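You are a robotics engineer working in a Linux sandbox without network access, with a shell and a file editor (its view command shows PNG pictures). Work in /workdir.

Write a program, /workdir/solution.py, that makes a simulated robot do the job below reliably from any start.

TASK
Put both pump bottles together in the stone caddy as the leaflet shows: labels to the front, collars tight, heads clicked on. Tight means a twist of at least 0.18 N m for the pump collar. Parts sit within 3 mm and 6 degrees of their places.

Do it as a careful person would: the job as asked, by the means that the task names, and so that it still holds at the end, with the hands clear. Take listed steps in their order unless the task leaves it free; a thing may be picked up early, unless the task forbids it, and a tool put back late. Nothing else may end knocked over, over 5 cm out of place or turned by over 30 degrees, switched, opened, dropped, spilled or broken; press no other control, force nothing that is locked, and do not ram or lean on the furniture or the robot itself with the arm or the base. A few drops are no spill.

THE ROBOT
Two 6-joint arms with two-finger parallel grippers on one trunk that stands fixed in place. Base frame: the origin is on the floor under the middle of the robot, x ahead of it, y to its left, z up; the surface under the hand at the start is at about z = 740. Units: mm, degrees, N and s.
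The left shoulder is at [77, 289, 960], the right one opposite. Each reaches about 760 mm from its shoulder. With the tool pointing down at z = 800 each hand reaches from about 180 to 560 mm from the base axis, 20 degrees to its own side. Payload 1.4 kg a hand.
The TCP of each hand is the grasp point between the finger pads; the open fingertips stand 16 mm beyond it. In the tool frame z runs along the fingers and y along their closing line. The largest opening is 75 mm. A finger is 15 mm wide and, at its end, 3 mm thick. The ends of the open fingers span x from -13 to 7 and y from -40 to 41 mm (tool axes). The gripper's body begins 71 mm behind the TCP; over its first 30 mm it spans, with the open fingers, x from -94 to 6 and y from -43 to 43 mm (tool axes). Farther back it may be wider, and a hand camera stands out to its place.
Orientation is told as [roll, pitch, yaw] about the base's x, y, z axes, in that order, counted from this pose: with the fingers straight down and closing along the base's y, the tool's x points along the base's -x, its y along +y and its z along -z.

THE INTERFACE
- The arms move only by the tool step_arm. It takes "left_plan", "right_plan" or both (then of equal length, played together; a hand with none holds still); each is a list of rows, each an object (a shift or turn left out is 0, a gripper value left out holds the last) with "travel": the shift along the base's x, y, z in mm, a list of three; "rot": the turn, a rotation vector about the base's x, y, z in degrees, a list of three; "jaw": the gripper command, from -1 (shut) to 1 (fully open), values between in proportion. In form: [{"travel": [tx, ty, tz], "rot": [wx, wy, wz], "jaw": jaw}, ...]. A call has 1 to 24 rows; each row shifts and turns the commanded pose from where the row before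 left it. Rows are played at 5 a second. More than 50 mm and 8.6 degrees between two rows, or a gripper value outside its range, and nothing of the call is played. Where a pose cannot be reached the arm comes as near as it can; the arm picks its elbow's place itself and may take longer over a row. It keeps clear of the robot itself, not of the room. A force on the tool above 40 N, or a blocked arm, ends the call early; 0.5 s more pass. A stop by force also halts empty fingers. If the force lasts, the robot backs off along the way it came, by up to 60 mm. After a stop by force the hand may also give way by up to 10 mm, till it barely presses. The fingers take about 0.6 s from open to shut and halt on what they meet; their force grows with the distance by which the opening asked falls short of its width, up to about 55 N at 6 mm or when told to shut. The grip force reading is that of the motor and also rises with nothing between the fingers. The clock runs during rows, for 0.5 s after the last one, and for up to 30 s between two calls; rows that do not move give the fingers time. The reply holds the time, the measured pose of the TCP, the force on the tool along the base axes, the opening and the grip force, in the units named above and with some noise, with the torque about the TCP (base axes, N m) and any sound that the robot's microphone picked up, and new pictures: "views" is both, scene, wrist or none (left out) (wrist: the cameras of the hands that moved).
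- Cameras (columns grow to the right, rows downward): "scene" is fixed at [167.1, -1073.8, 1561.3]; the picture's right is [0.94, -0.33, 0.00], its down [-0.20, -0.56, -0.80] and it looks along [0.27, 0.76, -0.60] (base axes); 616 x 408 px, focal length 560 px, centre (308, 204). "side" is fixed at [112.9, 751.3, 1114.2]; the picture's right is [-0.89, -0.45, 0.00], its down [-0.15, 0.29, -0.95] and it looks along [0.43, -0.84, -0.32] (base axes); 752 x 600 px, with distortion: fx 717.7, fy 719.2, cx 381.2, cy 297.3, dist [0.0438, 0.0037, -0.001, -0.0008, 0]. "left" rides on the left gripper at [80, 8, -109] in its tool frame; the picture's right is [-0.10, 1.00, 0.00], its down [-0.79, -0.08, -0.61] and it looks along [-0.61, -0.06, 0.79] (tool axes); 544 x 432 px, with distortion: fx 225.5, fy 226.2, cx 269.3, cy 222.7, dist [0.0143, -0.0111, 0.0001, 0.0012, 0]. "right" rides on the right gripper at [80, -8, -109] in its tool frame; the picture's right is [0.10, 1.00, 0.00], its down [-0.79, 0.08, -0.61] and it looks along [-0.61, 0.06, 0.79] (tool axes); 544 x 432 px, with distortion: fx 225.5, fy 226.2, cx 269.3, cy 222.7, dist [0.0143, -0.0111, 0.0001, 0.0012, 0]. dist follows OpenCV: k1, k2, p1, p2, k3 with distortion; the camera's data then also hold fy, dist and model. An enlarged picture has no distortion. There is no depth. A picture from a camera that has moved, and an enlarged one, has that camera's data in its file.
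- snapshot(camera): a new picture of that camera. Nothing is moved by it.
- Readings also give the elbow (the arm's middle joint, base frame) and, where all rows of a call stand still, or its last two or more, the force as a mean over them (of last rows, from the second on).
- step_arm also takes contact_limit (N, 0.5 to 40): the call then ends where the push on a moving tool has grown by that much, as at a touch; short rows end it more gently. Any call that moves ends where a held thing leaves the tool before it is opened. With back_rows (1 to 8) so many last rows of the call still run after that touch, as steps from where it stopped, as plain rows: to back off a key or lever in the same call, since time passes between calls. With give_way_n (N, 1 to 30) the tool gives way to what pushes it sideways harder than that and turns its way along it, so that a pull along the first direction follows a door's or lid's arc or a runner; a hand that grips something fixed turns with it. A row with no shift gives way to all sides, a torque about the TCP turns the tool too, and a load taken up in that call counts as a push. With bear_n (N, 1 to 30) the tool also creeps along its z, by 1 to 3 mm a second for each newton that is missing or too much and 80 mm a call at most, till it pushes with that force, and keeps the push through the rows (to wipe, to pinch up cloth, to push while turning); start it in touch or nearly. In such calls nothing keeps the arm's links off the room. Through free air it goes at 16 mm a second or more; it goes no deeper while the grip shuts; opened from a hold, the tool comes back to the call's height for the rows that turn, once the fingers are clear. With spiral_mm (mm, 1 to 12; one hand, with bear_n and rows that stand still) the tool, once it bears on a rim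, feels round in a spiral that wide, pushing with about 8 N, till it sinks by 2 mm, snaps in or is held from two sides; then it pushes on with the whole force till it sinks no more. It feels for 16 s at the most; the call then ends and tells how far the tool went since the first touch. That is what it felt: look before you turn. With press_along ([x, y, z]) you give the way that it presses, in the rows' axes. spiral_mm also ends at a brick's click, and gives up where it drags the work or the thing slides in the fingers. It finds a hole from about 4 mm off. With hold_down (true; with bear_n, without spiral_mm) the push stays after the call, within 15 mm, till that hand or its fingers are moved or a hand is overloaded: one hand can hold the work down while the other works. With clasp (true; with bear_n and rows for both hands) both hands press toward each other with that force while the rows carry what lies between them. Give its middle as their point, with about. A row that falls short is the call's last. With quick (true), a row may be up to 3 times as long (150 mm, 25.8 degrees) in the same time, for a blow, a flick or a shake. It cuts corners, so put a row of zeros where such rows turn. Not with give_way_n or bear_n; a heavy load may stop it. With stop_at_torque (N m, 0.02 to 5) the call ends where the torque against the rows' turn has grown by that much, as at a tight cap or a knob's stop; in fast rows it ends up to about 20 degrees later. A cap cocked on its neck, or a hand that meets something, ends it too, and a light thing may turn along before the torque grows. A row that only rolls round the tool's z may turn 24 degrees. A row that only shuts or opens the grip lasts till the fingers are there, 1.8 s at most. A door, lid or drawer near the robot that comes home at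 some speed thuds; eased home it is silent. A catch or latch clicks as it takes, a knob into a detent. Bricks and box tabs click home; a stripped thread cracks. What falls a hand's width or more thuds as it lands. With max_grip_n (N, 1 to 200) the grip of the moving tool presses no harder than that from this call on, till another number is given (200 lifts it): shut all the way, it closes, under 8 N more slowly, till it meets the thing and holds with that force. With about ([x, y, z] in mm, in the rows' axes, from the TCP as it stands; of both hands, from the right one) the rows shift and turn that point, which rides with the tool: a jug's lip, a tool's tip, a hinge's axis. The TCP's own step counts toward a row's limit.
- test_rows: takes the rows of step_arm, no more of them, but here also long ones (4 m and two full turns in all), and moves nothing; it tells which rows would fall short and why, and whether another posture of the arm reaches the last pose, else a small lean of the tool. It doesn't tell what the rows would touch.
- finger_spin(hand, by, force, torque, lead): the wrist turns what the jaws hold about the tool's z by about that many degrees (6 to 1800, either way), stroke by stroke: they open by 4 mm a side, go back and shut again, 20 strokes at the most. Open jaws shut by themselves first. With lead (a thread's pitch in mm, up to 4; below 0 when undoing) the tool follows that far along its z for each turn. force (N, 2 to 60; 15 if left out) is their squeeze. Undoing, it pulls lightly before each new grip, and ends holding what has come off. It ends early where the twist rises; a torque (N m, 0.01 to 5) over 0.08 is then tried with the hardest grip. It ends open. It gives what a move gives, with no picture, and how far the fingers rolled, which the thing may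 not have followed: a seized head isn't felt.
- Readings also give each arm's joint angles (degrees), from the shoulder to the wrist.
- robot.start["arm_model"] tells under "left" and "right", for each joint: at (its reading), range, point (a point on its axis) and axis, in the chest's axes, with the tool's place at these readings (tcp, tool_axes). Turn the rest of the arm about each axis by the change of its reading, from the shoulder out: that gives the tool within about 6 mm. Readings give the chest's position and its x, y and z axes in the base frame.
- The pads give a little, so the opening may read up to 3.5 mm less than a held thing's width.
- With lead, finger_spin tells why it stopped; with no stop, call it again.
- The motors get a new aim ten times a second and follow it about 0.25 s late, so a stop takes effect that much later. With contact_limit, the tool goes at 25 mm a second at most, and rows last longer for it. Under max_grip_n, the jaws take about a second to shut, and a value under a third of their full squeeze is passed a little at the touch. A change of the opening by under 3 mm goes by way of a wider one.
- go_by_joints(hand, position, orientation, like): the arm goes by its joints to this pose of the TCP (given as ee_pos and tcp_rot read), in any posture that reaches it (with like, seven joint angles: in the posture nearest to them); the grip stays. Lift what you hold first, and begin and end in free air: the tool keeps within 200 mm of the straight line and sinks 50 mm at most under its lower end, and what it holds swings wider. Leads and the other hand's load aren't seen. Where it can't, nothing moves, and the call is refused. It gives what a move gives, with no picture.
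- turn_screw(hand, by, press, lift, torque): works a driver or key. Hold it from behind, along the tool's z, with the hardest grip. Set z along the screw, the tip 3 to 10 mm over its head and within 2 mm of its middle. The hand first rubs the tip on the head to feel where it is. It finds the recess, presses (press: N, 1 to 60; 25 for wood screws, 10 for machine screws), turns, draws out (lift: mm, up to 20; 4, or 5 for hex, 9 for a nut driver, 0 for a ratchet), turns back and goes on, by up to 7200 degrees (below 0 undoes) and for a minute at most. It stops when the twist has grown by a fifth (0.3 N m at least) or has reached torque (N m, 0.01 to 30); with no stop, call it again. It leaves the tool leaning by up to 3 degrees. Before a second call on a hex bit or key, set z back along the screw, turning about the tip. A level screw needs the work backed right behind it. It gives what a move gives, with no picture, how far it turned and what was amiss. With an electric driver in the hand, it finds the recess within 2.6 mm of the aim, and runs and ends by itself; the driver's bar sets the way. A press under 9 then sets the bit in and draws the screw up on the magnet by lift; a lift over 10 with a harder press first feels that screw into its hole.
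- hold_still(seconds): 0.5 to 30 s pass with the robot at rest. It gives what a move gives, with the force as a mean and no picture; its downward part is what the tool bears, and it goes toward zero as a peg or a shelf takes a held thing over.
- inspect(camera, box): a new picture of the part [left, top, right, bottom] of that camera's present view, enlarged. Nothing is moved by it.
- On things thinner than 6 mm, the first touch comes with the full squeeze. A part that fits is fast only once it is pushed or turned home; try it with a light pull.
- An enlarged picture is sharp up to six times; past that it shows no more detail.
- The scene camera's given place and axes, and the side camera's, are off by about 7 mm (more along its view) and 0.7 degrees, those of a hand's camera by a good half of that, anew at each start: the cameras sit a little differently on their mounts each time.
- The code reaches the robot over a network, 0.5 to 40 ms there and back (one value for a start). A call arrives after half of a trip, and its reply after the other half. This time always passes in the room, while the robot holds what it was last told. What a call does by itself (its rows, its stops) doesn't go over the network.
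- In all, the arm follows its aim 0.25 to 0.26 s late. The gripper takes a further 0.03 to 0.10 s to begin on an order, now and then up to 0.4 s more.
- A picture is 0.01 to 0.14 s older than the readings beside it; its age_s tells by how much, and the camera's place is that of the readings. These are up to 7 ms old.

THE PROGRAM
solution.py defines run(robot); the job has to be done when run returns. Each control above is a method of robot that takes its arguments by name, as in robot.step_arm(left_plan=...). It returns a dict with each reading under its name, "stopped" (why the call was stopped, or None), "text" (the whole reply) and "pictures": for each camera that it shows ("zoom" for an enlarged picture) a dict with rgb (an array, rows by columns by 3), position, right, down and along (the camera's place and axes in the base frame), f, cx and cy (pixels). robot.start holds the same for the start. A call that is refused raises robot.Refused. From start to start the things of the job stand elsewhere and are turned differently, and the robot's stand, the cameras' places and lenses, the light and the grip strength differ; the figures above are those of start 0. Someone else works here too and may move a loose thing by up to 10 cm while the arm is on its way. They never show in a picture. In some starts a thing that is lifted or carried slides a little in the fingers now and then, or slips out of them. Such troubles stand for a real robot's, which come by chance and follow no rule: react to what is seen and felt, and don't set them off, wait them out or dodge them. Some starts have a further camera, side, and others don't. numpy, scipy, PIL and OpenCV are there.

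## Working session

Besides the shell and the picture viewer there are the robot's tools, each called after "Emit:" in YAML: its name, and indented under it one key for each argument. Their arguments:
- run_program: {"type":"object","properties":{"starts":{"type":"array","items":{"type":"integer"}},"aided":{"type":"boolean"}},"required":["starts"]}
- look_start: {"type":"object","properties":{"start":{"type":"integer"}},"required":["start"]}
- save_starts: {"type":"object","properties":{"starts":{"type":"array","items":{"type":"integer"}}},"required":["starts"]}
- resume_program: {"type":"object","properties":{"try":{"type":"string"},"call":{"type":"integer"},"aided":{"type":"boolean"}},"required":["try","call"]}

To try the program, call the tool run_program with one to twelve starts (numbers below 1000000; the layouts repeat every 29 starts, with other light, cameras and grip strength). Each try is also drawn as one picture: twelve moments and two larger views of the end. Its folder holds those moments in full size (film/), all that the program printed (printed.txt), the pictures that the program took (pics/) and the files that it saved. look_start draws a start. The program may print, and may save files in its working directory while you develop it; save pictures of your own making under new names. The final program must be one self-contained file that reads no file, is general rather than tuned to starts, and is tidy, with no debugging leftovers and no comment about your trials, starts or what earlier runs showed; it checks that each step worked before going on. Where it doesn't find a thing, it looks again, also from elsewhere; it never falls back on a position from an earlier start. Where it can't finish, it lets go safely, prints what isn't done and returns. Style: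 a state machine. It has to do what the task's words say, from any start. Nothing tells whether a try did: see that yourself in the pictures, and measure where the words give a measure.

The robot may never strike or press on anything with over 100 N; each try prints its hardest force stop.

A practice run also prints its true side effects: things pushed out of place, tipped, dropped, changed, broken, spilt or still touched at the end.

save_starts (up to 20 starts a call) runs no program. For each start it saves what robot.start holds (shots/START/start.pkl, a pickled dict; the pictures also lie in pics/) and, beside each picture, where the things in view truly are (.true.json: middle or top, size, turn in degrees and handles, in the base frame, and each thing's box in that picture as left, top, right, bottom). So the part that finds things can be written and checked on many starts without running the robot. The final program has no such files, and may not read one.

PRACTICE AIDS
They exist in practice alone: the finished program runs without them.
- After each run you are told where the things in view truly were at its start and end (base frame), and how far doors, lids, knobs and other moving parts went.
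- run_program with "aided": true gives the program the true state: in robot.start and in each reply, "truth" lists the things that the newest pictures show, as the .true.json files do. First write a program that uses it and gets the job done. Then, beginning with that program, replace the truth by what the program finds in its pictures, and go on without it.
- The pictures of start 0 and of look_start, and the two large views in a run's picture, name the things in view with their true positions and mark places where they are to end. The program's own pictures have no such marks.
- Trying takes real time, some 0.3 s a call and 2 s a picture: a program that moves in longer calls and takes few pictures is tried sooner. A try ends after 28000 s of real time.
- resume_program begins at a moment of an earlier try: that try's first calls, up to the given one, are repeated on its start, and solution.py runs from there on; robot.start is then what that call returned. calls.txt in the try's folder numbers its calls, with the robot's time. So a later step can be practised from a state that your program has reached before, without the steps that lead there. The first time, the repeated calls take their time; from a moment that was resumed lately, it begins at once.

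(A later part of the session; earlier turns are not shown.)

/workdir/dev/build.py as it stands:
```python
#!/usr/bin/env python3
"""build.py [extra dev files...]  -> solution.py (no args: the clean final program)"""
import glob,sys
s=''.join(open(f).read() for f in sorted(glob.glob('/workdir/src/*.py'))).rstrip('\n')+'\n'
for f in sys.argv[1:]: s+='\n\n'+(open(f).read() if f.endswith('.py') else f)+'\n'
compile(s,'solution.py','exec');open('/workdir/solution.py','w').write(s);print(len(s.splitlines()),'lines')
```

Emit:
run_program:
  starts: [4035,4037,4038,4041,4045,4046,4049,4056,4058,4059,4061,4042]

```text
start 4035: the program ran to its end; ended at 880 s after 718 calls; force stops 0; side effects: none; picture: runs/052_start4035/film.png
truly, at the start (base frame, mm): stone caddy middle [581.0, 34.0, 756.0], turned 9.0 degrees; hand wash bottle middle [604.0, 161.0, 794.0], turned -51.0 degrees; pump barrel middle [346.0, -279.0, 753.0], turned -69.0 degrees; pump spring middle [446.0, -7.0, 753.0], turned 123.0 degrees; pump piston middle [569.0, -389.0, 764.0], turned -22.0 degrees; dish soap bottle middle [664.0, 295.0, 794.0], turned -113.0 degrees; pump barrel middle [574.0, -148.0, 752.0], turned -34.0 degrees; pump spring middle [398.0, 11.0, 753.0], turned 81.0 degrees; pump piston middle [414.0, -152.0, 764.0], turned -177.0 degrees; pump collar middle [488.0, 213.0, 755.0], turned 12.0 degrees; pump head middle [546.0, 296.0, 752.0], turned -126.0 degrees; pump collar middle [407.0, 152.0, 755.0], turned -14.0 degrees; pump head middle [425.0, 356.0, 752.0], turned -111.0 degrees; pump stand middle [622.0, -215.0, 778.0], turned -90.0 degrees
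truly, at the end (base frame, mm): stone caddy middle [581.0, 34.0, 756.0], turned 9.0 degrees; hand wash bottle middle [529.0, 25.0, 802.0], turned 8.0 degrees; pump barrel middle [529.0, 25.0, 815.0], turned 76.0 degrees; pump spring middle [529.0, 25.0, 843.0], turned -157.0 degrees; pump piston middle [529.0, 26.0, 880.0], turned -10.0 degrees; dish soap bottle middle [632.0, 42.0, 802.0], turned 9.0 degrees; pump barrel middle [632.0, 43.0, 815.0], turned 129.0 degrees; pump spring middle [632.0, 44.0, 843.0], turned 110.0 degrees; pump piston middle [632.0, 43.0, 880.0], turned 151.0 degrees; pump collar middle [529.0, 25.0, 858.0], turned -41.0 degrees; pump head middle [633.0, 33.0, 906.0], turned 7.0 degrees; pump collar middle [632.0, 42.0, 858.0], turned -41.0 degrees; pump head middle [531.0, 15.0, 906.0], turned 9.0 degrees
Both pump bottles are put together.

start 4037: the program ran to its end; ended at 759 s after 631 calls; force stops 0; side effects: none; picture: runs/052_start4037/film.png
truly, at the start (base frame, mm): stone caddy middle [490.0, -134.0, 756.0], turned -170.0 degrees; hand wash bottle middle [502.0, 54.0, 794.0], turned 103.0 degrees; pump barrel middle [791.0, -299.0, 752.0], turned 52.0 degrees; pump spring middle [519.0, -447.0, 753.0], turned -13.0 degrees; pump piston middle [414.0, -443.0, 764.0], turned -76.0 degrees; dish soap bottle middle [733.0, 151.0, 794.0], turned -107.0 degrees; pump barrel middle [417.0, -517.0, 751.0], turned 29.0 degrees; pump spring middle [404.0, 8.0, 753.0], turned 42.0 degrees; pump piston middle [655.0, -102.0, 764.0], turned 11.0 degrees; pump collar middle [431.0, 62.0, 755.0], turned 14.0 degrees; pump head middle [590.0, 248.0, 752.0], turned -66.0 degrees; pump collar middle [522.0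, 160.0, 755.0], turned -95.0 degrees; pump head middle [385.0, 243.0, 752.0], turned -106.0 degrees; pump stand middle [622.0, -315.0, 778.0], turned -90.0 degrees
truly, at the end (base frame, mm): stone caddy middle [490.0, -134.0, 756.0], turned -170.0 degrees; hand wash bottle middle [541.0, -125.0, 802.0], turned -171.0 degrees; pump barrel middle [541.0, -125.0, 815.0], turned 38.0 degrees; pump spring middle [440.0, -144.0, 843.0], turned 21.0 degrees; pump piston middle [541.0, -125.0, 880.0], turned 40.0 degrees; dish soap bottle middle [439.0, -143.0, 802.0], turned -172.0 degrees; pump barrel middle [439.0, -143.0, 815.0], turned 66.0 degrees; pump spring middle [542.0, -124.0, 843.0], turned 2.0 degrees; pump piston middle [439.0, -143.0, 880.0], turned -94.0 degrees; pump collar middle [541.0, -125.0, 858.0], turned -122.0 degrees; pump head middle [540.0, -115.0, 906.0], turned -171.0 degrees; pump collar middle [439.0, -143.0, 858.0], turned 146.0 degrees; pump head middle [437.0, -133.0, 906.0], turned -172.0 degrees; pump stand middle [622.0, -317.0, 778.0], turned -90.0 degrees
Setback in approach: the collar is not where it was.
Both pump bottles are put together.

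start 4038: the program ran to its end; ended at 836 s after 661 calls; force stops 0; side effects: none; picture: runs/052_start4038/film.png
truly, at the start (base frame, mm): stone caddy middle [509.0, -169.0, 756.0], turned 80.0 degrees; hand wash bottle middle [533.0, 81.0, 794.0], turned -89.0 degrees; pump barrel middle [711.0, -344.0, 752.0], turned -10.0 degrees; pump spring middle [354.0, -362.0, 753.0], turned -109.0 degrees; pump piston middle [512.0, -520.0, 764.0], turned -93.0 degrees; dish soap bottle middle [606.0, 48.0, 794.0], turned -103.0 degrees; pump barrel middle [576.0, -526.0, 752.0], turned -9.0 degrees; pump spring middle [479.0, -329.0, 753.0], turned 130.0 degrees; pump piston middle [723.0, -219.0, 764.0], turned -164.0 degrees; pump collar middle [472.0, -8.0, 755.0], turned -40.0 degrees; pump head middle [367.0, 167.0, 752.0], turned 11.0 degrees; pump collar middle [405.0, 32.0, 755.0], turned -89.0 degrees; pump head middle [536.0, 176.0, 752.0], turned -116.0 degrees; pump stand middle [622.0, -365.0, 778.0], turned -90.0 degrees
truly, at the end (base frame, mm): stone caddy middle [509.0, -169.0, 756.0], turned 80.0 degrees; hand wash bottle middle [500.0, -221.0, 802.0], turned 78.0 degrees; pump barrel middle [517.0, -119.0, 815.0], turned 70.0 degrees; pump spring middle [518.0, -117.0, 843.0], turned -16.0 degrees; pump piston middle [518.0, -119.0, 880.0], turned -80.0 degrees; dish soap bottle middle [518.0, -119.0, 802.0], turned 79.0 degrees; pump barrel middle [499.0, -221.0, 815.0], turned 133.0 degrees; pump spring middle [499.0, -220.0, 843.0], turned -179.0 degrees; pump piston middle [500.0, -221.0, 880.0], turned -116.0 degrees; pump collar middle [500.0, -221.0, 858.0], turned -75.0 degrees; pump head middle [528.0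, -120.0, 906.0], turned 80.0 degrees; pump collar middle [518.0, -119.0, 858.0], turned -68.0 degrees; pump head middle [510.0, -223.0, 906.0], turned 80.0 degrees; pump stand middle [619.0, -366.0, 778.0], turned -90.0 degrees
Both pump bottles are put together.

start 4041: the program ran to its end; ended at 858 s after 699 calls; force stops 0; side effects: none; picture: runs/052_start4041/film.png
truly, at the start (base frame, mm): stone caddy middle [575.0, 15.0, 756.0], turned -134.0 degrees; hand wash bottle middle [565.0, 234.0, 794.0], turned -48.0 degrees; pump barrel middle [455.0, -316.0, 752.0], turned 52.0 degrees; pump spring middle [704.0, -122.0, 753.0], turned -64.0 degrees; pump piston middle [401.0, -193.0, 764.0], turned -54.0 degrees; dish soap bottle middle [676.0, 285.0, 794.0], turned 69.0 degrees; pump barrel middle [472.0, -191.0, 752.0], turned 24.0 degrees; pump spring middle [357.0, -348.0, 753.0], turned -28.0 degrees; pump piston middle [414.0, -90.0, 764.0], turned 71.0 degrees; pump collar middle [406.0, 48.0, 755.0], turned 27.0 degrees; pump head middle [453.0, 324.0, 752.0], turned -7.0 degrees; pump collar middle [424.0, 156.0, 755.0], turned -61.0 degrees; pump head middle [588.0, 327.0, 752.0], turned 133.0 degrees
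truly, at the end (base frame, mm): stone caddy middle [575.0, 15.0, 756.0], turned -134.0 degrees; hand wash bottle middle [611.0, 52.0, 802.0], turned -135.0 degrees; pump barrel middle [539.0, -24.0, 815.0], turned 69.0 degrees; pump spring middle [610.0, 53.0, 843.0], turned -126.0 degrees; pump piston middle [539.0, -24.0, 880.0], turned -44.0 degrees; dish soap bottle middle [539.0, -24.0, 802.0], turned -134.0 degrees; pump barrel middle [611.0, 52.0, 815.0], turned 96.0 degrees; pump spring middle [539.0, -24.0, 843.0], turned 73.0 degrees; pump piston middle [611.0, 52.0, 880.0], turned 58.0 degrees; pump collar middle [611.0, 52.0, 858.0], turned -56.0 degrees; pump head middle [604.0, 60.0, 906.0], turned -134.0 degrees; pump collar middle [539.0, -24.0, 858.0], turned -75.0 degrees; pump head middle [531.0, -17.0, 906.0], turned -132.0 degrees
Both pump bottles are put together.

start 4045: the program ran to its end; ended at 772 s after 610 calls; force stops 0; side effects: none; picture: runs/052_start4045/film.png
truly, at the start (base frame, mm): stone caddy middle [534.0, -132.0, 756.0], turned 121.0 degrees; hand wash bottle middle [451.0, 47.0, 794.0], turned -61.0 degrees; pump barrel middle [473.0, -348.0, 751.0], turned -165.0 degrees; pump spring middle [478.0, -495.0, 753.0], turned 44.0 degrees; pump piston middle [314.0, -168.0, 764.0], turned 25.0 degrees; dish soap bottle middle [616.0, 58.0, 794.0], turned -145.0 degrees; pump barrel middle [384.0, -461.0, 751.0], turned -91.0 degrees; pump spring middle [390.0, -358.0, 753.0], turned 35.0 degrees; pump piston middle [430.0, -558.0, 764.0], turned 106.0 degrees; pump collar middle [361.0, -79.0, 755.0], turned -119.0 degrees; pump head middle [467.0, 167.0, 752.0], turned -33.0 degrees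; pump collar middle [350.0, 137.0, 755.0], turned -86.0 degrees; pump head middle [361.0, 242.0, 752.0], turned -69.0 degrees; pump stand middle [572.0, -365.0, 778.0], turned -90.0 degrees
truly, at the end (base frame, mm): stone caddy middle [534.0, -132.0, 756.0], turned 121.0 degrees; hand wash bottle middle [561.0, -177.0, 802.0], turned 119.0 degrees; pump barrel middle [561.0, -177.0, 815.0], turned 129.0 degrees; pump spring middle [561.0, -177.0, 843.0], turned 123.0 degrees; pump piston middle [508.0, -87.0, 880.0], turned 39.0 degrees; dish soap bottle middle [507.0, -87.0, 802.0], turned 119.0 degrees; pump barrel middle [507.0, -87.0, 815.0], turned 48.0 degrees; pump spring middle [509.0, -86.0, 843.0], turned 111.0 degrees; pump piston middle [561.0, -177.0, 880.0], turned 147.0 degrees; pump collar middle [561.0, -177.0, 858.0], turned -172.0 degrees; pump head middle [517.0, -81.0, 906.0], turned 121.0 degrees; pump collar middle [507.0, -87.0, 858.0], turned -95.0 degrees; pump head middle [570.0, -171.0, 906.0], turned 120.0 degrees; pump stand middle [572.0, -365.0, 778.0], turned -90.0 degrees
Both pump bottles are put together.

start 4046: the program ran to its end; ended at 877 s after 718 calls; force stops 0; side effects: none; picture: runs/052_start4046/film.png
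truly, at the start (base frame, mm): stone caddy middle [574.0, -157.0, 756.0], turned -80.0 degrees; hand wash bottle middle [789.0, -66.0, 794.0], turned -81.0 degrees; pump barrel middle [770.0, -445.0, 752.0], turned 43.0 degrees; pump spring middle [411.0, -112.0, 753.0], turned -101.0 degrees; pump piston middle [764.0, -292.0, 764.0], turned 1.0 degrees; dish soap bottle middle [590.0, 62.0, 794.0], turned -86.0 degrees; pump barrel middle [481.0, -380.0, 752.0], turned 129.0 degrees; pump spring middle [461.0, -301.0, 753.0], turned -154.0 degrees; pump piston middle [450.0, -534.0, 764.0], turned -153.0 degrees; pump collar middle [455.0, -35.0, 755.0], turned -15.0 degrees; pump head middle [498.0, 114.0, 752.0], turned -106.0 degrees; pump collar middle [498.0, 38.0, 755.0], turned -66.0 degrees; pump head middle [506.0, 203.0, 752.0], turned -105.0 degrees
truly, at the end (base frame, mm): stone caddy middle [574.0, -157.0, 756.0], turned -80.0 degrees; hand wash bottle middle [565.0, -106.0, 802.0], turned -80.0 degrees; pump barrel middle [564.0, -106.0, 815.0], turned 92.0 degrees; pump spring middle [564.0, -105.0, 843.0], turned -111.0 degrees; pump piston middle [564.0, -106.0, 880.0], turned -23.0 degrees; dish soap bottle middle [583.0, -208.0, 802.0], turned -81.0 degrees; pump barrel middle [582.0, -208.0, 815.0], turned 54.0 degrees; pump spring middle [581.0, -207.0, 843.0], turned -46.0 degrees; pump piston middle [583.0, -208.0, 880.0], turned -38.0 degrees; pump collar middle [583.0, -208.0, 858.0], turned -7.0 degrees; pump head middle [572.0, -210.0, 906.0], turned -80.0 degrees; pump collar middle [565.0, -106.0, 858.0], turned -98.0 degrees; pump head middle [553.0, -107.0, 906.0], turned -81.0 degrees
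Setback in carry: the right hand was held back.
Both pump bottles are put together.

start 4049: the program ran to its end; ended at 218 s after 200 calls; force stops 0; side effects: none; picture: runs/052_start4049/film.png
truly, at the start (base frame, mm): stone caddy middle [600.0, -12.0, 756.0], turned -94.0 degrees; hand wash bottle middle [760.0, 59.0, 794.0], turned -57.0 degrees; pump barrel middle [544.0, -216.0, 752.0], turned 69.0 degrees; pump spring middle [471.0, -97.0, 753.0], turned 173.0 degrees; pump piston middle [710.0, -97.0, 764.0], turned -151.0 degrees; dish soap bottle middle [663.0, 255.0, 794.0], turned -114.0 degrees; pump barrel middle [554.0, -405.0, 752.0], turned 179.0 degrees; pump spring middle [757.0, -319.0, 753.0], turned 158.0 degrees; pump piston middle [416.0, -138.0, 764.0], turned -106.0 degrees; pump collar middle [436.0, -25.0, 755.0], turned -12.0 degrees; pump head middle [555.0, 262.0, 752.0], turned -110.0 degrees; pump collar middle [494.0, 179.0, 755.0], turned 24.0 degrees; pump head middle [445.0, 314.0, 752.0], turned -59.0 degrees
truly, at the end (base frame, mm): stone caddy middle [600.0, -12.0, 756.0], turned -94.0 degrees; hand wash bottle middle [760.0, 59.0, 794.0], turned -57.0 degrees; pump barrel middle [544.0, -216.0, 752.0], turned 69.0 degrees; pump spring middle [471.0, -97.0, 753.0], turned 173.0 degrees; pump piston middle [710.0, -97.0, 764.0], turned -151.0 degrees; dish soap bottle middle [663.0, 255.0, 794.0], turned -114.0 degrees; pump barrel middle [554.0, -405.0, 752.0], turned 179.0 degrees; pump spring middle [757.0, -319.0, 753.0], turned 158.0 degrees; pump piston middle [416.0, -138.0, 764.0], turned -106.0 degrees; pump collar middle [436.0, -25.0, 755.0], turned -12.0 degrees; pump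 head middle [555.0, 262.0, 752.0], turned -110.0 degrees; pump collar middle [494.0, 179.0, 755.0], turned 24.0 degrees; pump head middle [445.0, 314.0, 752.0], turned -59.0 degrees
Not done: the bottle is not in place on the amber side; the barrel is not in place on the amber side; the spring is not in place on the amber side; the piston is not in place on the amber side; the collar is not in place on the amber side; the head is not in place on the amber side; the bottle is not in place on the green side; the barrel is not in place on the green side; the spring is not in place on the green side; the piston is not in place on the green side; the collar is not in place on the green side; the head is not in place on the green side.

start 4056: the program ran to its end; ended at 777 s after 623 calls; force stops 0; side effects: none; picture: runs/052_start4056/film.png
truly, at the start (base frame, mm): stone caddy middle [528.0, -166.0, 756.0], turned 42.0 degrees; hand wash bottle middle [651.0, 52.0, 794.0], turned 73.0 degrees; pump barrel middle [324.0, -343.0, 752.0], turned 6.0 degrees; pump spring middle [404.0, -20.0, 753.0], turned 127.0 degrees; pump piston middle [389.0, -137.0, 764.0], turned -44.0 degrees; dish soap bottle middle [476.0, 32.0, 794.0], turned -77.0 degrees; pump barrel middle [409.0, -442.0, 752.0], turned -25.0 degrees; pump spring middle [652.0, -342.0, 753.0], turned -26.0 degrees; pump piston middle [388.0, -304.0, 764.0], turned -83.0 degrees; pump collar middle [346.0, -4.0, 755.0], turned -66.0 degrees; pump head middle [360.0, 178.0, 752.0], turned -80.0 degrees; pump collar middle [322.0, 75.0, 755.0], turned -103.0 degrees; pump head middle [469.0, 271.0, 752.0], turned -108.0 degrees; pump stand middle [572.0, -365.0, 778.0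], turned -90.0 degrees
truly, at the end (base frame, mm): stone caddy middle [528.0, -166.0, 756.0], turned 42.0 degrees; hand wash bottle middle [490.0, -201.0, 802.0], turned 40.0 degrees; pump barrel middle [490.0, -201.0, 815.0], turned 45.0 degrees; pump spring middle [488.0, -201.0, 843.0], turned -39.0 degrees; pump piston middle [490.0, -201.0, 880.0], turned -73.0 degrees; dish soap bottle middle [568.0, -132.0, 802.0], turned 40.0 degrees; pump barrel middle [567.0, -132.0, 815.0], turned 58.0 degrees; pump spring middle [566.0, -133.0, 843.0], turned -37.0 degrees; pump piston middle [567.0, -132.0, 880.0], turned -11.0 degrees; pump collar middle [490.0, -201.0, 858.0], turned 163.0 degrees; pump head middle [497.0, -209.0, 906.0], turned 42.0 degrees; pump collar middle [568.0, -132.0, 858.0], turned -74.0 degrees; pump head middle [574.0, -140.0, 906.0], turned 41.0 degrees; pump stand middle [572.0, -365.0, 778.0], turned -90.0 degrees
Setback in approach: the collar is not where it was.
Both pump bottles are put together.

start 4058: the program ran to its end; ended at 835 s after 692 calls; force stops 0; side effects: none; picture: runs/052_start4058/film.png
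truly, at the start (base frame, mm): stone caddy middle [468.0, -22.0, 756.0], turned 90.0 degrees; hand wash bottle middle [591.0, 236.0, 794.0], turned -80.0 degrees; pump barrel middle [674.0, -185.0, 752.0], turned 134.0 degrees; pump spring middle [459.0, -156.0, 753.0], turned -171.0 degrees; pump piston middle [572.0, 19.0, 764.0], turned 31.0 degrees; dish soap bottle middle [701.0, 224.0, 794.0], turned -90.0 degrees; pump barrel middle [509.0, -451.0, 752.0], turned -118.0 degrees; pump spring middle [326.0, -303.0, 753.0], turned 80.0 degrees; pump piston middle [653.0, -311.0, 764.0], turned 162.0 degrees; pump collar middle [477.0, 189.0, 755.0], turned -112.0 degrees; pump head middle [390.0, 295.0, 752.0], turned -80.0 degrees; pump collar middle [361.0, 151.0, 755.0], turned -75.0 degrees; pump head middle [421.0, 424.0, 752.0], turned 3.0 degrees; pump stand middle [572.0, -215.0, 778.0], turned -90.0 degrees
truly, at the end (base frame, mm): stone caddy middle [468.0, -22.0, 756.0], turned 90.0 degrees; hand wash bottle middle [468.0, -73.0, 802.0], turned 89.0 degrees; pump barrel middle [468.0, -74.0, 815.0], turned 122.0 degrees; pump spring middle [466.0, 29.0, 843.0], turned -112.0 degrees; pump piston middle [469.0, -74.0, 880.0], turned -4.0 degrees; dish soap bottle middle [467.0, 30.0, 802.0], turned 89.0 degrees; pump barrel middle [467.0, 30.0, 815.0], turned 62.0 degrees; pump spring middle [468.0, -74.0, 843.0], turned -23.0 degrees; pump piston middle [467.0, 29.0, 880.0], turned -143.0 degrees; pump collar middle [467.0, 30.0, 858.0], turned -165.0 degrees; pump head middle [479.0, -74.0, 906.0], turned 90.0 degrees; pump collar middle [468.0, -73.0, 858.0], turned -76.0 degrees; pump head middle [477.0, 29.0, 906.0], turned 90.0 degrees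; pump stand middle [571.0, -216.0, 778.0], turned -90.0 degrees
Setback in grasp: the barrel has slipped from the fingers.
Both pump bottles are put together.

start 4059: the program ran to its end; ended at 779 s after 658 calls; force stops 0; side effects: none; picture: runs/052_start4059/film.png
truly, at the start (base frame, mm): stone caddy middle [510.0, -114.0, 756.0], turned -76.0 degrees; hand wash bottle middle [594.0, 79.0, 794.0], turned -79.0 degrees; pump barrel middle [331.0, -572.0, 752.0], turned 2.0 degrees; pump spring middle [347.0, -86.0, 753.0], turned -77.0 degrees; pump piston middle [616.0, -215.0, 764.0], turned 11.0 degrees; dish soap bottle middle [529.0, 167.0, 794.0], turned -108.0 degrees; pump barrel middle [346.0, -222.0, 752.0], turned 156.0 degrees; pump spring middle [399.0, -381.0, 753.0], turned -9.0 degrees; pump piston middle [762.0, -388.0, 764.0], turned -152.0 degrees; pump collar middle [319.0, -8.0, 755.0], turned -88.0 degrees; pump head middle [426.0, 143.0, 752.0], turned -118.0 degrees; pump collar middle [328.0, 94.0, 755.0], turned 61.0 degrees; pump head middle [401.0, 268.0, 752.0], turned -63.0 degrees; pump stand middle [572.0, -365.0, 778.0], turned -90.0 degrees
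truly, at the end (base frame, mm): stone caddy middle [510.0, -114.0, 756.0], turned -76.0 degrees; hand wash bottle middle [498.0, -64.0, 802.0], turned -77.0 degrees; pump barrel middle [498.0, -65.0, 815.0], turned 59.0 degrees; pump spring middle [498.0, -66.0, 843.0], turned -52.0 degrees; pump piston middle [498.0, -64.0, 880.0], turned -40.0 degrees; dish soap bottle middle [523.0, -164.0, 802.0], turned -77.0 degrees; pump barrel middle [523.0, -165.0, 815.0], turned 55.0 degrees; pump spring middle [523.0, -166.0, 843.0], turned -28.0 degrees; pump piston middle [523.0, -165.0, 880.0], turned -105.0 degrees; pump collar middle [523.0, -164.0, 858.0], turned -155.0 degrees; pump head middle [513.0, -167.0, 906.0], turned -76.0 degrees; pump collar middle [498.0, -64.0, 858.0], turned 43.0 degrees; pump head middle [488.0, -67.0, 906.0], turned -75.0 degrees; pump stand middle [572.0, -364.0, 778.0], turned -90.0 degrees
Setback in approach: the spring is not where it was.
Setback in insert: the barrel is not seen where it should be.
Both pump bottles are put together.

start 4061: the program ran to its end; ended at 775 s after 646 calls; force stops 0; side effects: none; picture: runs/052_start4061/film.png
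truly, at the start (base frame, mm): stone caddy middle [570.0, -203.0, 756.0], turned -25.0 degrees; hand wash bottle middle [532.0, 21.0, 794.0], turned -113.0 degrees; pump barrel middle [714.0, -546.0, 752.0], turned 27.0 degrees; pump spring middle [499.0, -538.0, 753.0], turned 172.0 degrees; pump piston middle [401.0, -444.0, 764.0], turned -16.0 degrees; dish soap bottle middle [558.0, 150.0, 794.0], turned -90.0 degrees; pump barrel middle [394.0, -223.0, 752.0], turned -24.0 degrees; pump spring middle [397.0, -572.0, 753.0], turned -63.0 degrees; pump piston middle [567.0, -642.0, 764.0], turned 4.0 degrees; pump collar middle [416.0, -25.0, 755.0], turned -73.0 degrees; pump head middle [453.0, 141.0, 752.0], turned -102.0 degrees; pump collar middle [454.0, 72.0, 755.0], turned -74.0 degrees; pump head middle [562.0, 219.0, 752.0], turned -74.0 degrees
truly, at the end (base frame, mm): stone caddy middle [570.0, -203.0, 756.0], turned -25.0 degrees; hand wash bottle middle [523.0, -181.0, 802.0], turned -26.0 degrees; pump barrel middle [522.0, -181.0, 815.0], turned 42.0 degrees; pump spring middle [521.0, -180.0, 843.0], turned -34.0 degrees; pump piston middle [616.0, -224.0, 880.0], turned -42.0 degrees; dish soap bottle middle [617.0, -224.0, 802.0], turned -26.0 degrees; pump barrel middle [616.0, -224.0, 815.0], turned 57.0 degrees; pump spring middle [616.0, -223.0, 843.0], turned -20.0 degrees; pump piston middle [522.0, -180.0, 880.0], turned -1.0 degrees; pump collar middle [523.0, -181.0, 858.0], turned -130.0 degrees; pump head middle [518.0, -190.0, 906.0], turned -25.0 degrees; pump collar middle [617.0, -224.0, 858.0], turned -73.0 degrees; pump head middle [612.0, -234.0, 906.0], turned -24.0 degrees
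Both pump bottles are put together.

start 4042: the program ran to its end; ended at 695 s after 563 calls; force stops 0; side effects: none; picture: runs/052_start4042/film.png
truly, at the start (base frame, mm): stone caddy middle [435.0, -167.0, 756.0], turned -74.0 degrees; hand wash bottle middle [414.0, 52.0, 794.0], turned -88.0 degrees; pump barrel middle [447.0, -15.0, 752.0], turned -76.0 degrees; pump spring middle [274.0, -335.0, 753.0], turned -95.0 degrees; pump piston middle [283.0, -285.0, 764.0], turned 162.0 degrees; dish soap bottle middle [472.0, 161.0, 794.0], turned -94.0 degrees; pump barrel middle [361.0, -412.0, 752.0], turned 124.0 degrees; pump spring middle [338.0, -482.0, 753.0], turned 106.0 degrees; pump piston middle [287.0, -444.0, 764.0], turned -166.0 degrees; pump collar middle [283.0, -95.0, 755.0], turned -77.0 degrees; pump head middle [459.0, 222.0, 752.0], turned -96.0 degrees; pump collar middle [339.0, 30.0, 755.0], turned 93.0 degrees; pump head middle [328.0, 150.0, 752.0], turned 172.0 degrees; pump stand middle [522.0, -365.0, 778.0], turned -90.0 degrees
truly, at the end (base frame, mm): stone caddy middle [435.0, -167.0, 756.0], turned -74.0 degrees; hand wash bottle middle [420.0, -117.0, 802.0], turned -75.0 degrees; pump barrel middle [420.0, -117.0, 815.0], turned -7.0 degrees; pump spring middle [452.0, -217.0, 843.0], turned -78.0 degrees; pump piston middle [450.0, -217.0, 880.0], turned 113.0 degrees; dish soap bottle middle [450.0, -217.0, 802.0], turned -75.0 degrees; pump barrel middle [450.0, -217.0, 815.0], turned 80.0 degrees; pump spring middle [421.0, -117.0, 843.0], turned 140.0 degrees; pump piston middle [420.0, -117.0, 880.0], turned -144.0 degrees; pump collar middle [450.0, -217.0, 858.0], turned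 -151.0 degrees; pump head middle [440.0, -220.0, 906.0], turned -73.0 degrees; pump collar middle [420.0, -117.0, 858.0], turned 48.0 degrees; pump head middle [410.0, -120.0, 906.0], turned -74.0 degrees; pump stand middle [522.0, -365.0, 778.0], turned -90.0 degrees
Both pump bottles are put together.
```

```bash
cd /workdir && python dev/build.py; grep -H SETBACK runs/052_*/log.txt | cut -c1-160
```

```text
2747 lines
runs/052_start4037/log.txt:[377 t382 c79] SETBACK approach the collar is not where it was
runs/052_start4046/log.txt:[78 t57 c26] SETBACK carry the right hand was held back
runs/052_start4056/log.txt:[327 t348 c85] SETBACK approach the collar is not where it was
runs/052_start4058/log.txt:[246 t236 c50] SETBACK grasp the barrel has slipped from the fingers
runs/052_start4059/log.txt:[274 t263 c47] SETBACK approach the spring is not where it was
runs/052_start4059/log.txt:[392 t392 c82] SETBACK insert the barrel is not seen where it should be
```

```bash
cd /workdir; ls; ls runs | tail -30; cat runs/052_start4049/printed.txt | head -40; head -100 runs/052_start4049/log.txt
```

```text
dev
exp
old
pics
runs
shots
solution.py
src
start0
tmp
050_start4017
050_start4018
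050_start4019
050_start4020
050_start4021
050_start4022
051_start4011
051_start4014
051_start4023
051_start4024
051_start4025
051_start4026
051_start4027
051_start4028
051_start4029
051_start4030
051_start4031
051_start4032
052_start4035
052_start4037
052_start4038
052_start4041
052_start4042
052_start4045
052_start4046
052_start4049
052_start4056
052_start4058
052_start4059
052_start4061
Not done: the bottle is not in place on the amber side; the barrel is not in place on the amber side; the spring is not in place on the amber side; the piston is not in place on the amber side; the collar is not in place on the amber side; the head is not in place on the amber side; the bottle is not in place on the green side; the barrel is not in place on the green side; the spring is not in place on the green side; the piston is not in place on the green side; the collar is not in place on the green side; the head is not in place on the green side.
[0 t0 c0] == begin
[0 t0 c0]   fit 1 left fingers m0.98 s1.00 x1 step [ 0.   2.5 -0.8 -0.   0.  -0.1] scale 1.6
[1 t2 c0]     left 6 rows [-69.7 190.7  35.5]  -> [ 234.7  330.6 1002.6] F [ 2.1 -0.6  1.8] T [0.02, 0.01, 0.02] gap 75.0 0.1  left joints allow a turn about the tool's z of: [130.0, -130.0]
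[1 t2 c1]   fit 2 right fingers m1.00 s1.00 x1 step [-0.3  2.1 -2.2 -0.1  0.   0. ] scale 1.6
[2 t3 c1]     right 5 rows [-14.5 143.6  36.4]  -> [ 235.  -331.2 1003.2] F [1.9 0.1 1.7] T [-0.01, -0.03, 0.07] gap 75.2 0.1  right joints allow a turn about the tool's z of: [130.0, -130.0]
[5 t3 c5]   blob scene grey [590. -12.] 2919 [('caddy', 15641, 0)]
[5 t3 c5]   fit 3 scene caddy m1.00 s1.00 x0 step [ 2.   1.   2.2  0.2 -0.  -0. ] scale 1.9
[5 t3 c5]        caddy at [587.9 -11.2 755.5] tilt 0.0 yaw 85.7
[6 t3 c6]   blob scene warm [ 673. -300.] 1500 [('stand', 12728, 0), ('amber', 6721, 0)]
[6 t3 c6]   fit 4 scene stand m1.00 s1.00 x1 step [-7.  -2.4 -5.2  0.1  0.   0.1] scale 2.1
[6 t3 c6]        stand at [ 659.5 -268.8  778. ] tilt 0.0 yaw 89.5
[7 t3 c6]   blob scene grey [286. 294.] 3166 [('caddy', 7036, 0)]
[8 t3 c6]   blob scene green [672. 231.] 1243 [('green', 5291, 0)]
[8 t3 c6]   fit 5 scene green m0.94 s1.00 x0 step [ 0.5  0.9  1.3 -0.   0.1  0.2] scale 2.9
[8 t3 c6]        green at [654.9 255.3 794. ] tilt 0.0 yaw 66.3
[9 t3 c6]   blob scene warm [777.  20.] 976 [('amber', 5668, 0)]
[9 t3 c6]   fit 6 scene amber m0.96 s1.00 x0 step [ 0.1 -0.8 -0.4 -0.4 -0.1  0. ] scale 2.6
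[9 t3 c6]        amber at [751.3  57.4 794. ] tilt 0.1 yaw 32.7
[10 t3 c6]   blob scene grey [ 544. -223.] 341 [('barrel', 1228, 83)]
[10 t3 c7]   fit 7 scene barrel m0.75 s1.00 x0 step [ 1.5  1.  -0.4  0.1 -0.4 -0. ] scale 2.2
[10 t3 c7]        barrel at [ 529.8 -217.3  751.9] tilt 84.1 yaw 68.8
[11 t3 c7]   blob scene grey [482. 181.] 336 [('collar', 1666, 0), ('head', 1155, 0)]
[11 t3 c7]   fit 8 scene collar m0.96 s1.00 x1 step [ 1.8  2.7  4.5  0.1 -0.1  0.6] scale 2.9
[11 t3 c7]        collar at [482.8 180.8 754.7] tilt 0.0 yaw 51.2
[12 t3 c7]   blob scene grey [424. -24.] 252 [('collar', 1698, 0), ('head', 1161, 0)]
[12 t3 c7]   fit 9 scene collar m0.94 s1.00 x0 step [ 2.1  2.3  3.1  0.1  0.1 -0. ] scale 2.6
[12 t3 c7]        collar at [423.8 -24.  754.7] tilt 0.0 yaw 50.2
[13 t3 c7]   blob scene grey [439. 314.] 415 [('head', 1359, 0), ('collar', 711, 0)]
[13 t3 c7]   fit 10 scene head m0.87 s1.00 x0 step [-0.2  0.   0.4 -0.1 -0.  -0. ] scale 3.3
[13 t3 c7]        head at [435.6 317.1 752.5] tilt 0.0 yaw -59.9
[14 t3 c8]   blob scene grey [ 541. -389.] 138 [('barrel', 1333, 83)]
[14 t3 c8]   fit 11 scene barrel m0.85 s1.00 x0 step [-0.2 -0.3  0.5 -0.6  0.1 -0.1] scale 2.0
[14 t3 c8]        barrel at [ 539.2 -404.8  751.8] tilt 83.4 yaw 179.2
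[15 t3 c8]   blob scene grey [550. 260.] 310 [('head', 1318, 0), ('collar', 857, 0)]
[15 t3 c8]   fit 12 scene head m0.93 s1.00 x0 step [-0.1 -0.1  0.3 -0.1  0.1 -0. ] scale 3.1
[15 t3 c8]        head at [546.1 264.  752.5] tilt 0.0 yaw -109.8
[16 t3 c8]   blob scene blue [ 704. -111.] 151 [('piston', 714, 0)]
[16 t3 c8]   fit 13 scene piston m0.91 s1.00 x0 step [-0.3 -3.6 -2.9  0.  -0.   2.1] scale 2.3
[16 t3 c8]        piston at [699.1 -99.4 764. ] tilt 0.0 yaw 30.9
[17 t3 c8]   blob scene blue [ 405. -152.] 132 [('piston', 635, 0)]
[17 t3 c9]   fit 14 scene piston m0.92 s1.00 x1 step [-4.  -1.8 -3.7 -0.   0.   0. ] scale 2.4
[17 t3 c9]        piston at [ 402.5 -139.1  764. ] tilt 0.0 yaw 70.7
[18 t3 c9]   blob scene grey [459. -97.] 70 [('spring', 453, 0)]
[18 t3 c9]   fit 15 scene spring m0.78 s1.00 x1 step [ 0.3  4.4  4.2 -0.1 -0.1  3.9] scale 2.4
[18 t3 c9]        spring at [458.8 -96.5 753. ] tilt 0.0 yaw 16.1
[19 t3 c10]   blob side grey [ 615. -123.] 3036 [('caddy', 10398, 0), ('collar', 1474, 0), ('spring', 374, 0)]
[19 t3 c10]   fit 16 side caddy m0.94 s0.98 x2 step [39.3 21.7 13.6 -0.4  0.4  0.4] scale 2.4
[19 t3 c10]        caddy at [615.7 -47.7 755.5] tilt 0.1 yaw 85.1
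[20 t3 c10]   blob side warm [ 735. -413.] 1612 [('stand', 11398, 0), ('amber', 5912, 0)]
[20 t3 c10]   fit 17 side stand m1.00 s0.86 x1 step [-8.7 -3.8 -1.8 -0.1 -0.2  0.1] scale 2.4
[20 t3 c10]        stand at [ 664.1 -273.1  778. ] tilt 0.1 yaw 89.6
[21 t3 c10]   fit 18 side green m0.80 s1.00 x2 step [2.3 3.  1.4 0.  0.3 0.3] scale 3.2
[21 t3 c10]        green at [658.8 249.  794. ] tilt 0.0 yaw -113.4
[22 t3 c10]   fit 19 side amber m0.82 s0.70 x0 step [ 0.1 -1.3 -0.1  0.1  0.  -0.2] scale 2.8
[22 t3 c10]        amber at [756.4  50.6 794. ] tilt 0.1 yaw 32.6
[23 t3 c10]   fit 20 side barrel m0.90 s1.00 x0 step [ 0.7 -0.3 -1.1 -0.5  0.4  0.2] scale 2.5
[23 t3 c10]        barrel at [ 535.3 -223.7  751.7] tilt 83.5 yaw 69.3
[24 t3 c10]   fit 21 side collar m1.00 s1.00 x1 step [ 4.6  8.8  3.2 -0.1 -0.  -0.8] scale 3.2
[24 t3 c10]        collar at [487.3 174.8 754.6] tilt 0.0 yaw 50.5
[25 t3 c11]   fit 22 side collar m0.93 s1.00 x1 step [ 4.8  7.3  2.8  0.  -0.   1.4] scale 2.9
[25 t3 c11]        collar at [428.4 -30.1 754.7] tilt 0.0 yaw 51.7
[26 t3 c11]   fit 23 side head m0.99 s1.00 x1 step [-0.8  0.1 -0.2 -0.2  0.   0.2] scale 3.5
[26 t3 c11]        head at [438.9 311.3 752.4] tilt 0.1 yaw -59.6
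[27 t3 c11]   fit 24 side barrel m0.80 s1.00 x0 step [-0.1  0.1 -0.9  0.3 -0.1 -0.1] scale 2.3
[27 t3 c11]        barrel at [ 544.5 -411.6  751.7] tilt 83.6 yaw 179.2
[28 t3 c11]   fit 25 side head m1.00 s1.00 x1 step [ 1.   1.1 -1.  -0.1  0.1  0.2] scale 3.3
[28 t3 c11]        head at [549.4 258.4 752.4] tilt 0.0 yaw -109.6
[29 t3 c11]   fit 26 side piston m0.95 s1.00 x0 step [-0.4 -2.4 -0.8 -0.   0.  -3.1] scale 2.6
[29 t3 c11]        piston at [ 703.2 -103.9  764. ] tilt 0.0 yaw 27.9
[30 t3 c11]   fit 27 side piston m0.95 s1.00 x0 step [-2.7 -2.1 -0.9 -0.   0.   1.4] scale 2.7
[30 t3 c11]        piston at [ 406.8 -143.7  764. ] tilt 0.0 yaw 72.1
[31 t3 c11]   fit 28 side spring m0.81 s0.69 x2 step [-0.1 -9.1 -2.4  0.2  0.1 -4.1] scale 2.7
[31 t3 c11]        spring at [ 461.6 -100.4  753.1] tilt 0.0 yaw 12.1
[31 t3 c11] == survey
[32 t16 c11]     left 6 rows [-12.8 -96.1  78.2]  -> [ 222.4  234.6 1081.3] F [-2.3  0.1 -3.5] T [0.02, -0.06, 0.05] gap 75.0 0.0  left joints allow a turn about the tool's z of: [130.0, -130.0]
[34 t16 c12]   blob left grey [ 376. -538.] 3450 [('barrel', 2041, 83)]
[35 t16 c12]   blob left grey [ 539. -369.] 1391 [('barrel', 1036, 83)]
[36 t16 c13]   blob left grey [ 321. -199.] 1007 []
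[37 t16 c13]   blob left warm [ 799. -233.] 269 [('amber', 3602, 0)]
[38 t16 c13]   blob left blue [ 467. -138.] 192 [('piston', 754, 0)]
[38 t16 c13]   fit 29 left piston m0.89 s1.00 x1 step [-3.4 -3.7 -3.7  0.2  0.2  1.4] scale 2.2
[38 t16 c13]        piston at [ 408.8 -143.4  764. ] tilt 0.0 yaw 73.6
[39 t16 c13]   fit 30 left collar m1.00 s1.00 x1 step [ 0.5  6.3  4.1 -0.   0.1  0.6] scale 2.3
[39 t16 c13]        collar at [428.2 -29.  754.7] tilt 0.0 yaw 51.7
[40 t16 c14]   fit 31 left spring m0.71 s0.71 x1 step [-0.4 -0.3 -0.3  0.   0.2  0.9] scale 2.1
[41 t16 c14]   blob left grey [504. 257.] 6913 [('head', 1257, 0)]
[41 t16 c14]   fit 32 left head m0.97 s1.00 x0 step [-0.1  0.3 -0.7 -0.1  0.1  0.1] scale 1.2
[41 t16 c14]        head at [438.5 312.3 752.4] tilt 0.1 yaw -59.5
[42 t16 c14]   fit 33 left stand m1.00 s0.43 x0 step [-2.  -2.3 -1.8  0.1 -0.1 -0. ] scale 1.6
[42 t16 c14]        stand at [ 664.4 -272.8  777.9] tilt 0.0 yaw 89.7
[43 t16 c14]   fit 34 left green m0.93 s0.62 x2 step [-0.8 -0.7  1.4  0.1  0.2 -0.3] scale 2.3
[43 t16 c14]        green at [657.7 250.3 794.2] tilt 0.0 yaw -113.7
[44 t16 c14]   fit 35 left amber m0.93 s1.00 x0 step [ 1.  -1.  -0.8 -0.1 -0.1 -0.1] scale 1.8
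[44 t16 c14]        amber at [755.2  51.6 794.1] tilt 0.1 yaw 32.6
[45 t16 c14]   fit 36 left collar m0.96 s1.00 x1 step [-0.7  1.5  1.8 -0.   0.1  0.1] scale 2.6
[45 t16 c14]        collar at [486.6 175.2 754.7] tilt 0.0 yaw 50.7
[46 t16 c15]   fit 37 left barrel m0.78 s1.00 x1 step [-0.3  0.4 -1.2  0.1  0.3 -0.2] scale 1.6
[46 t16 c15]        barrel at [ 545.2 -413.3  751.5] tilt 83.7 yaw 179.4
[47 t16 c15]   fit 38 left head m0.95 s1.00 x1 step [ 0.3  0.6 -0.8 -0.1 -0.1 -0.2] scale 2.5
[47 t16 c15]        head at [549.2 258.8 752.3] tilt 0.1 yaw -109.6
```

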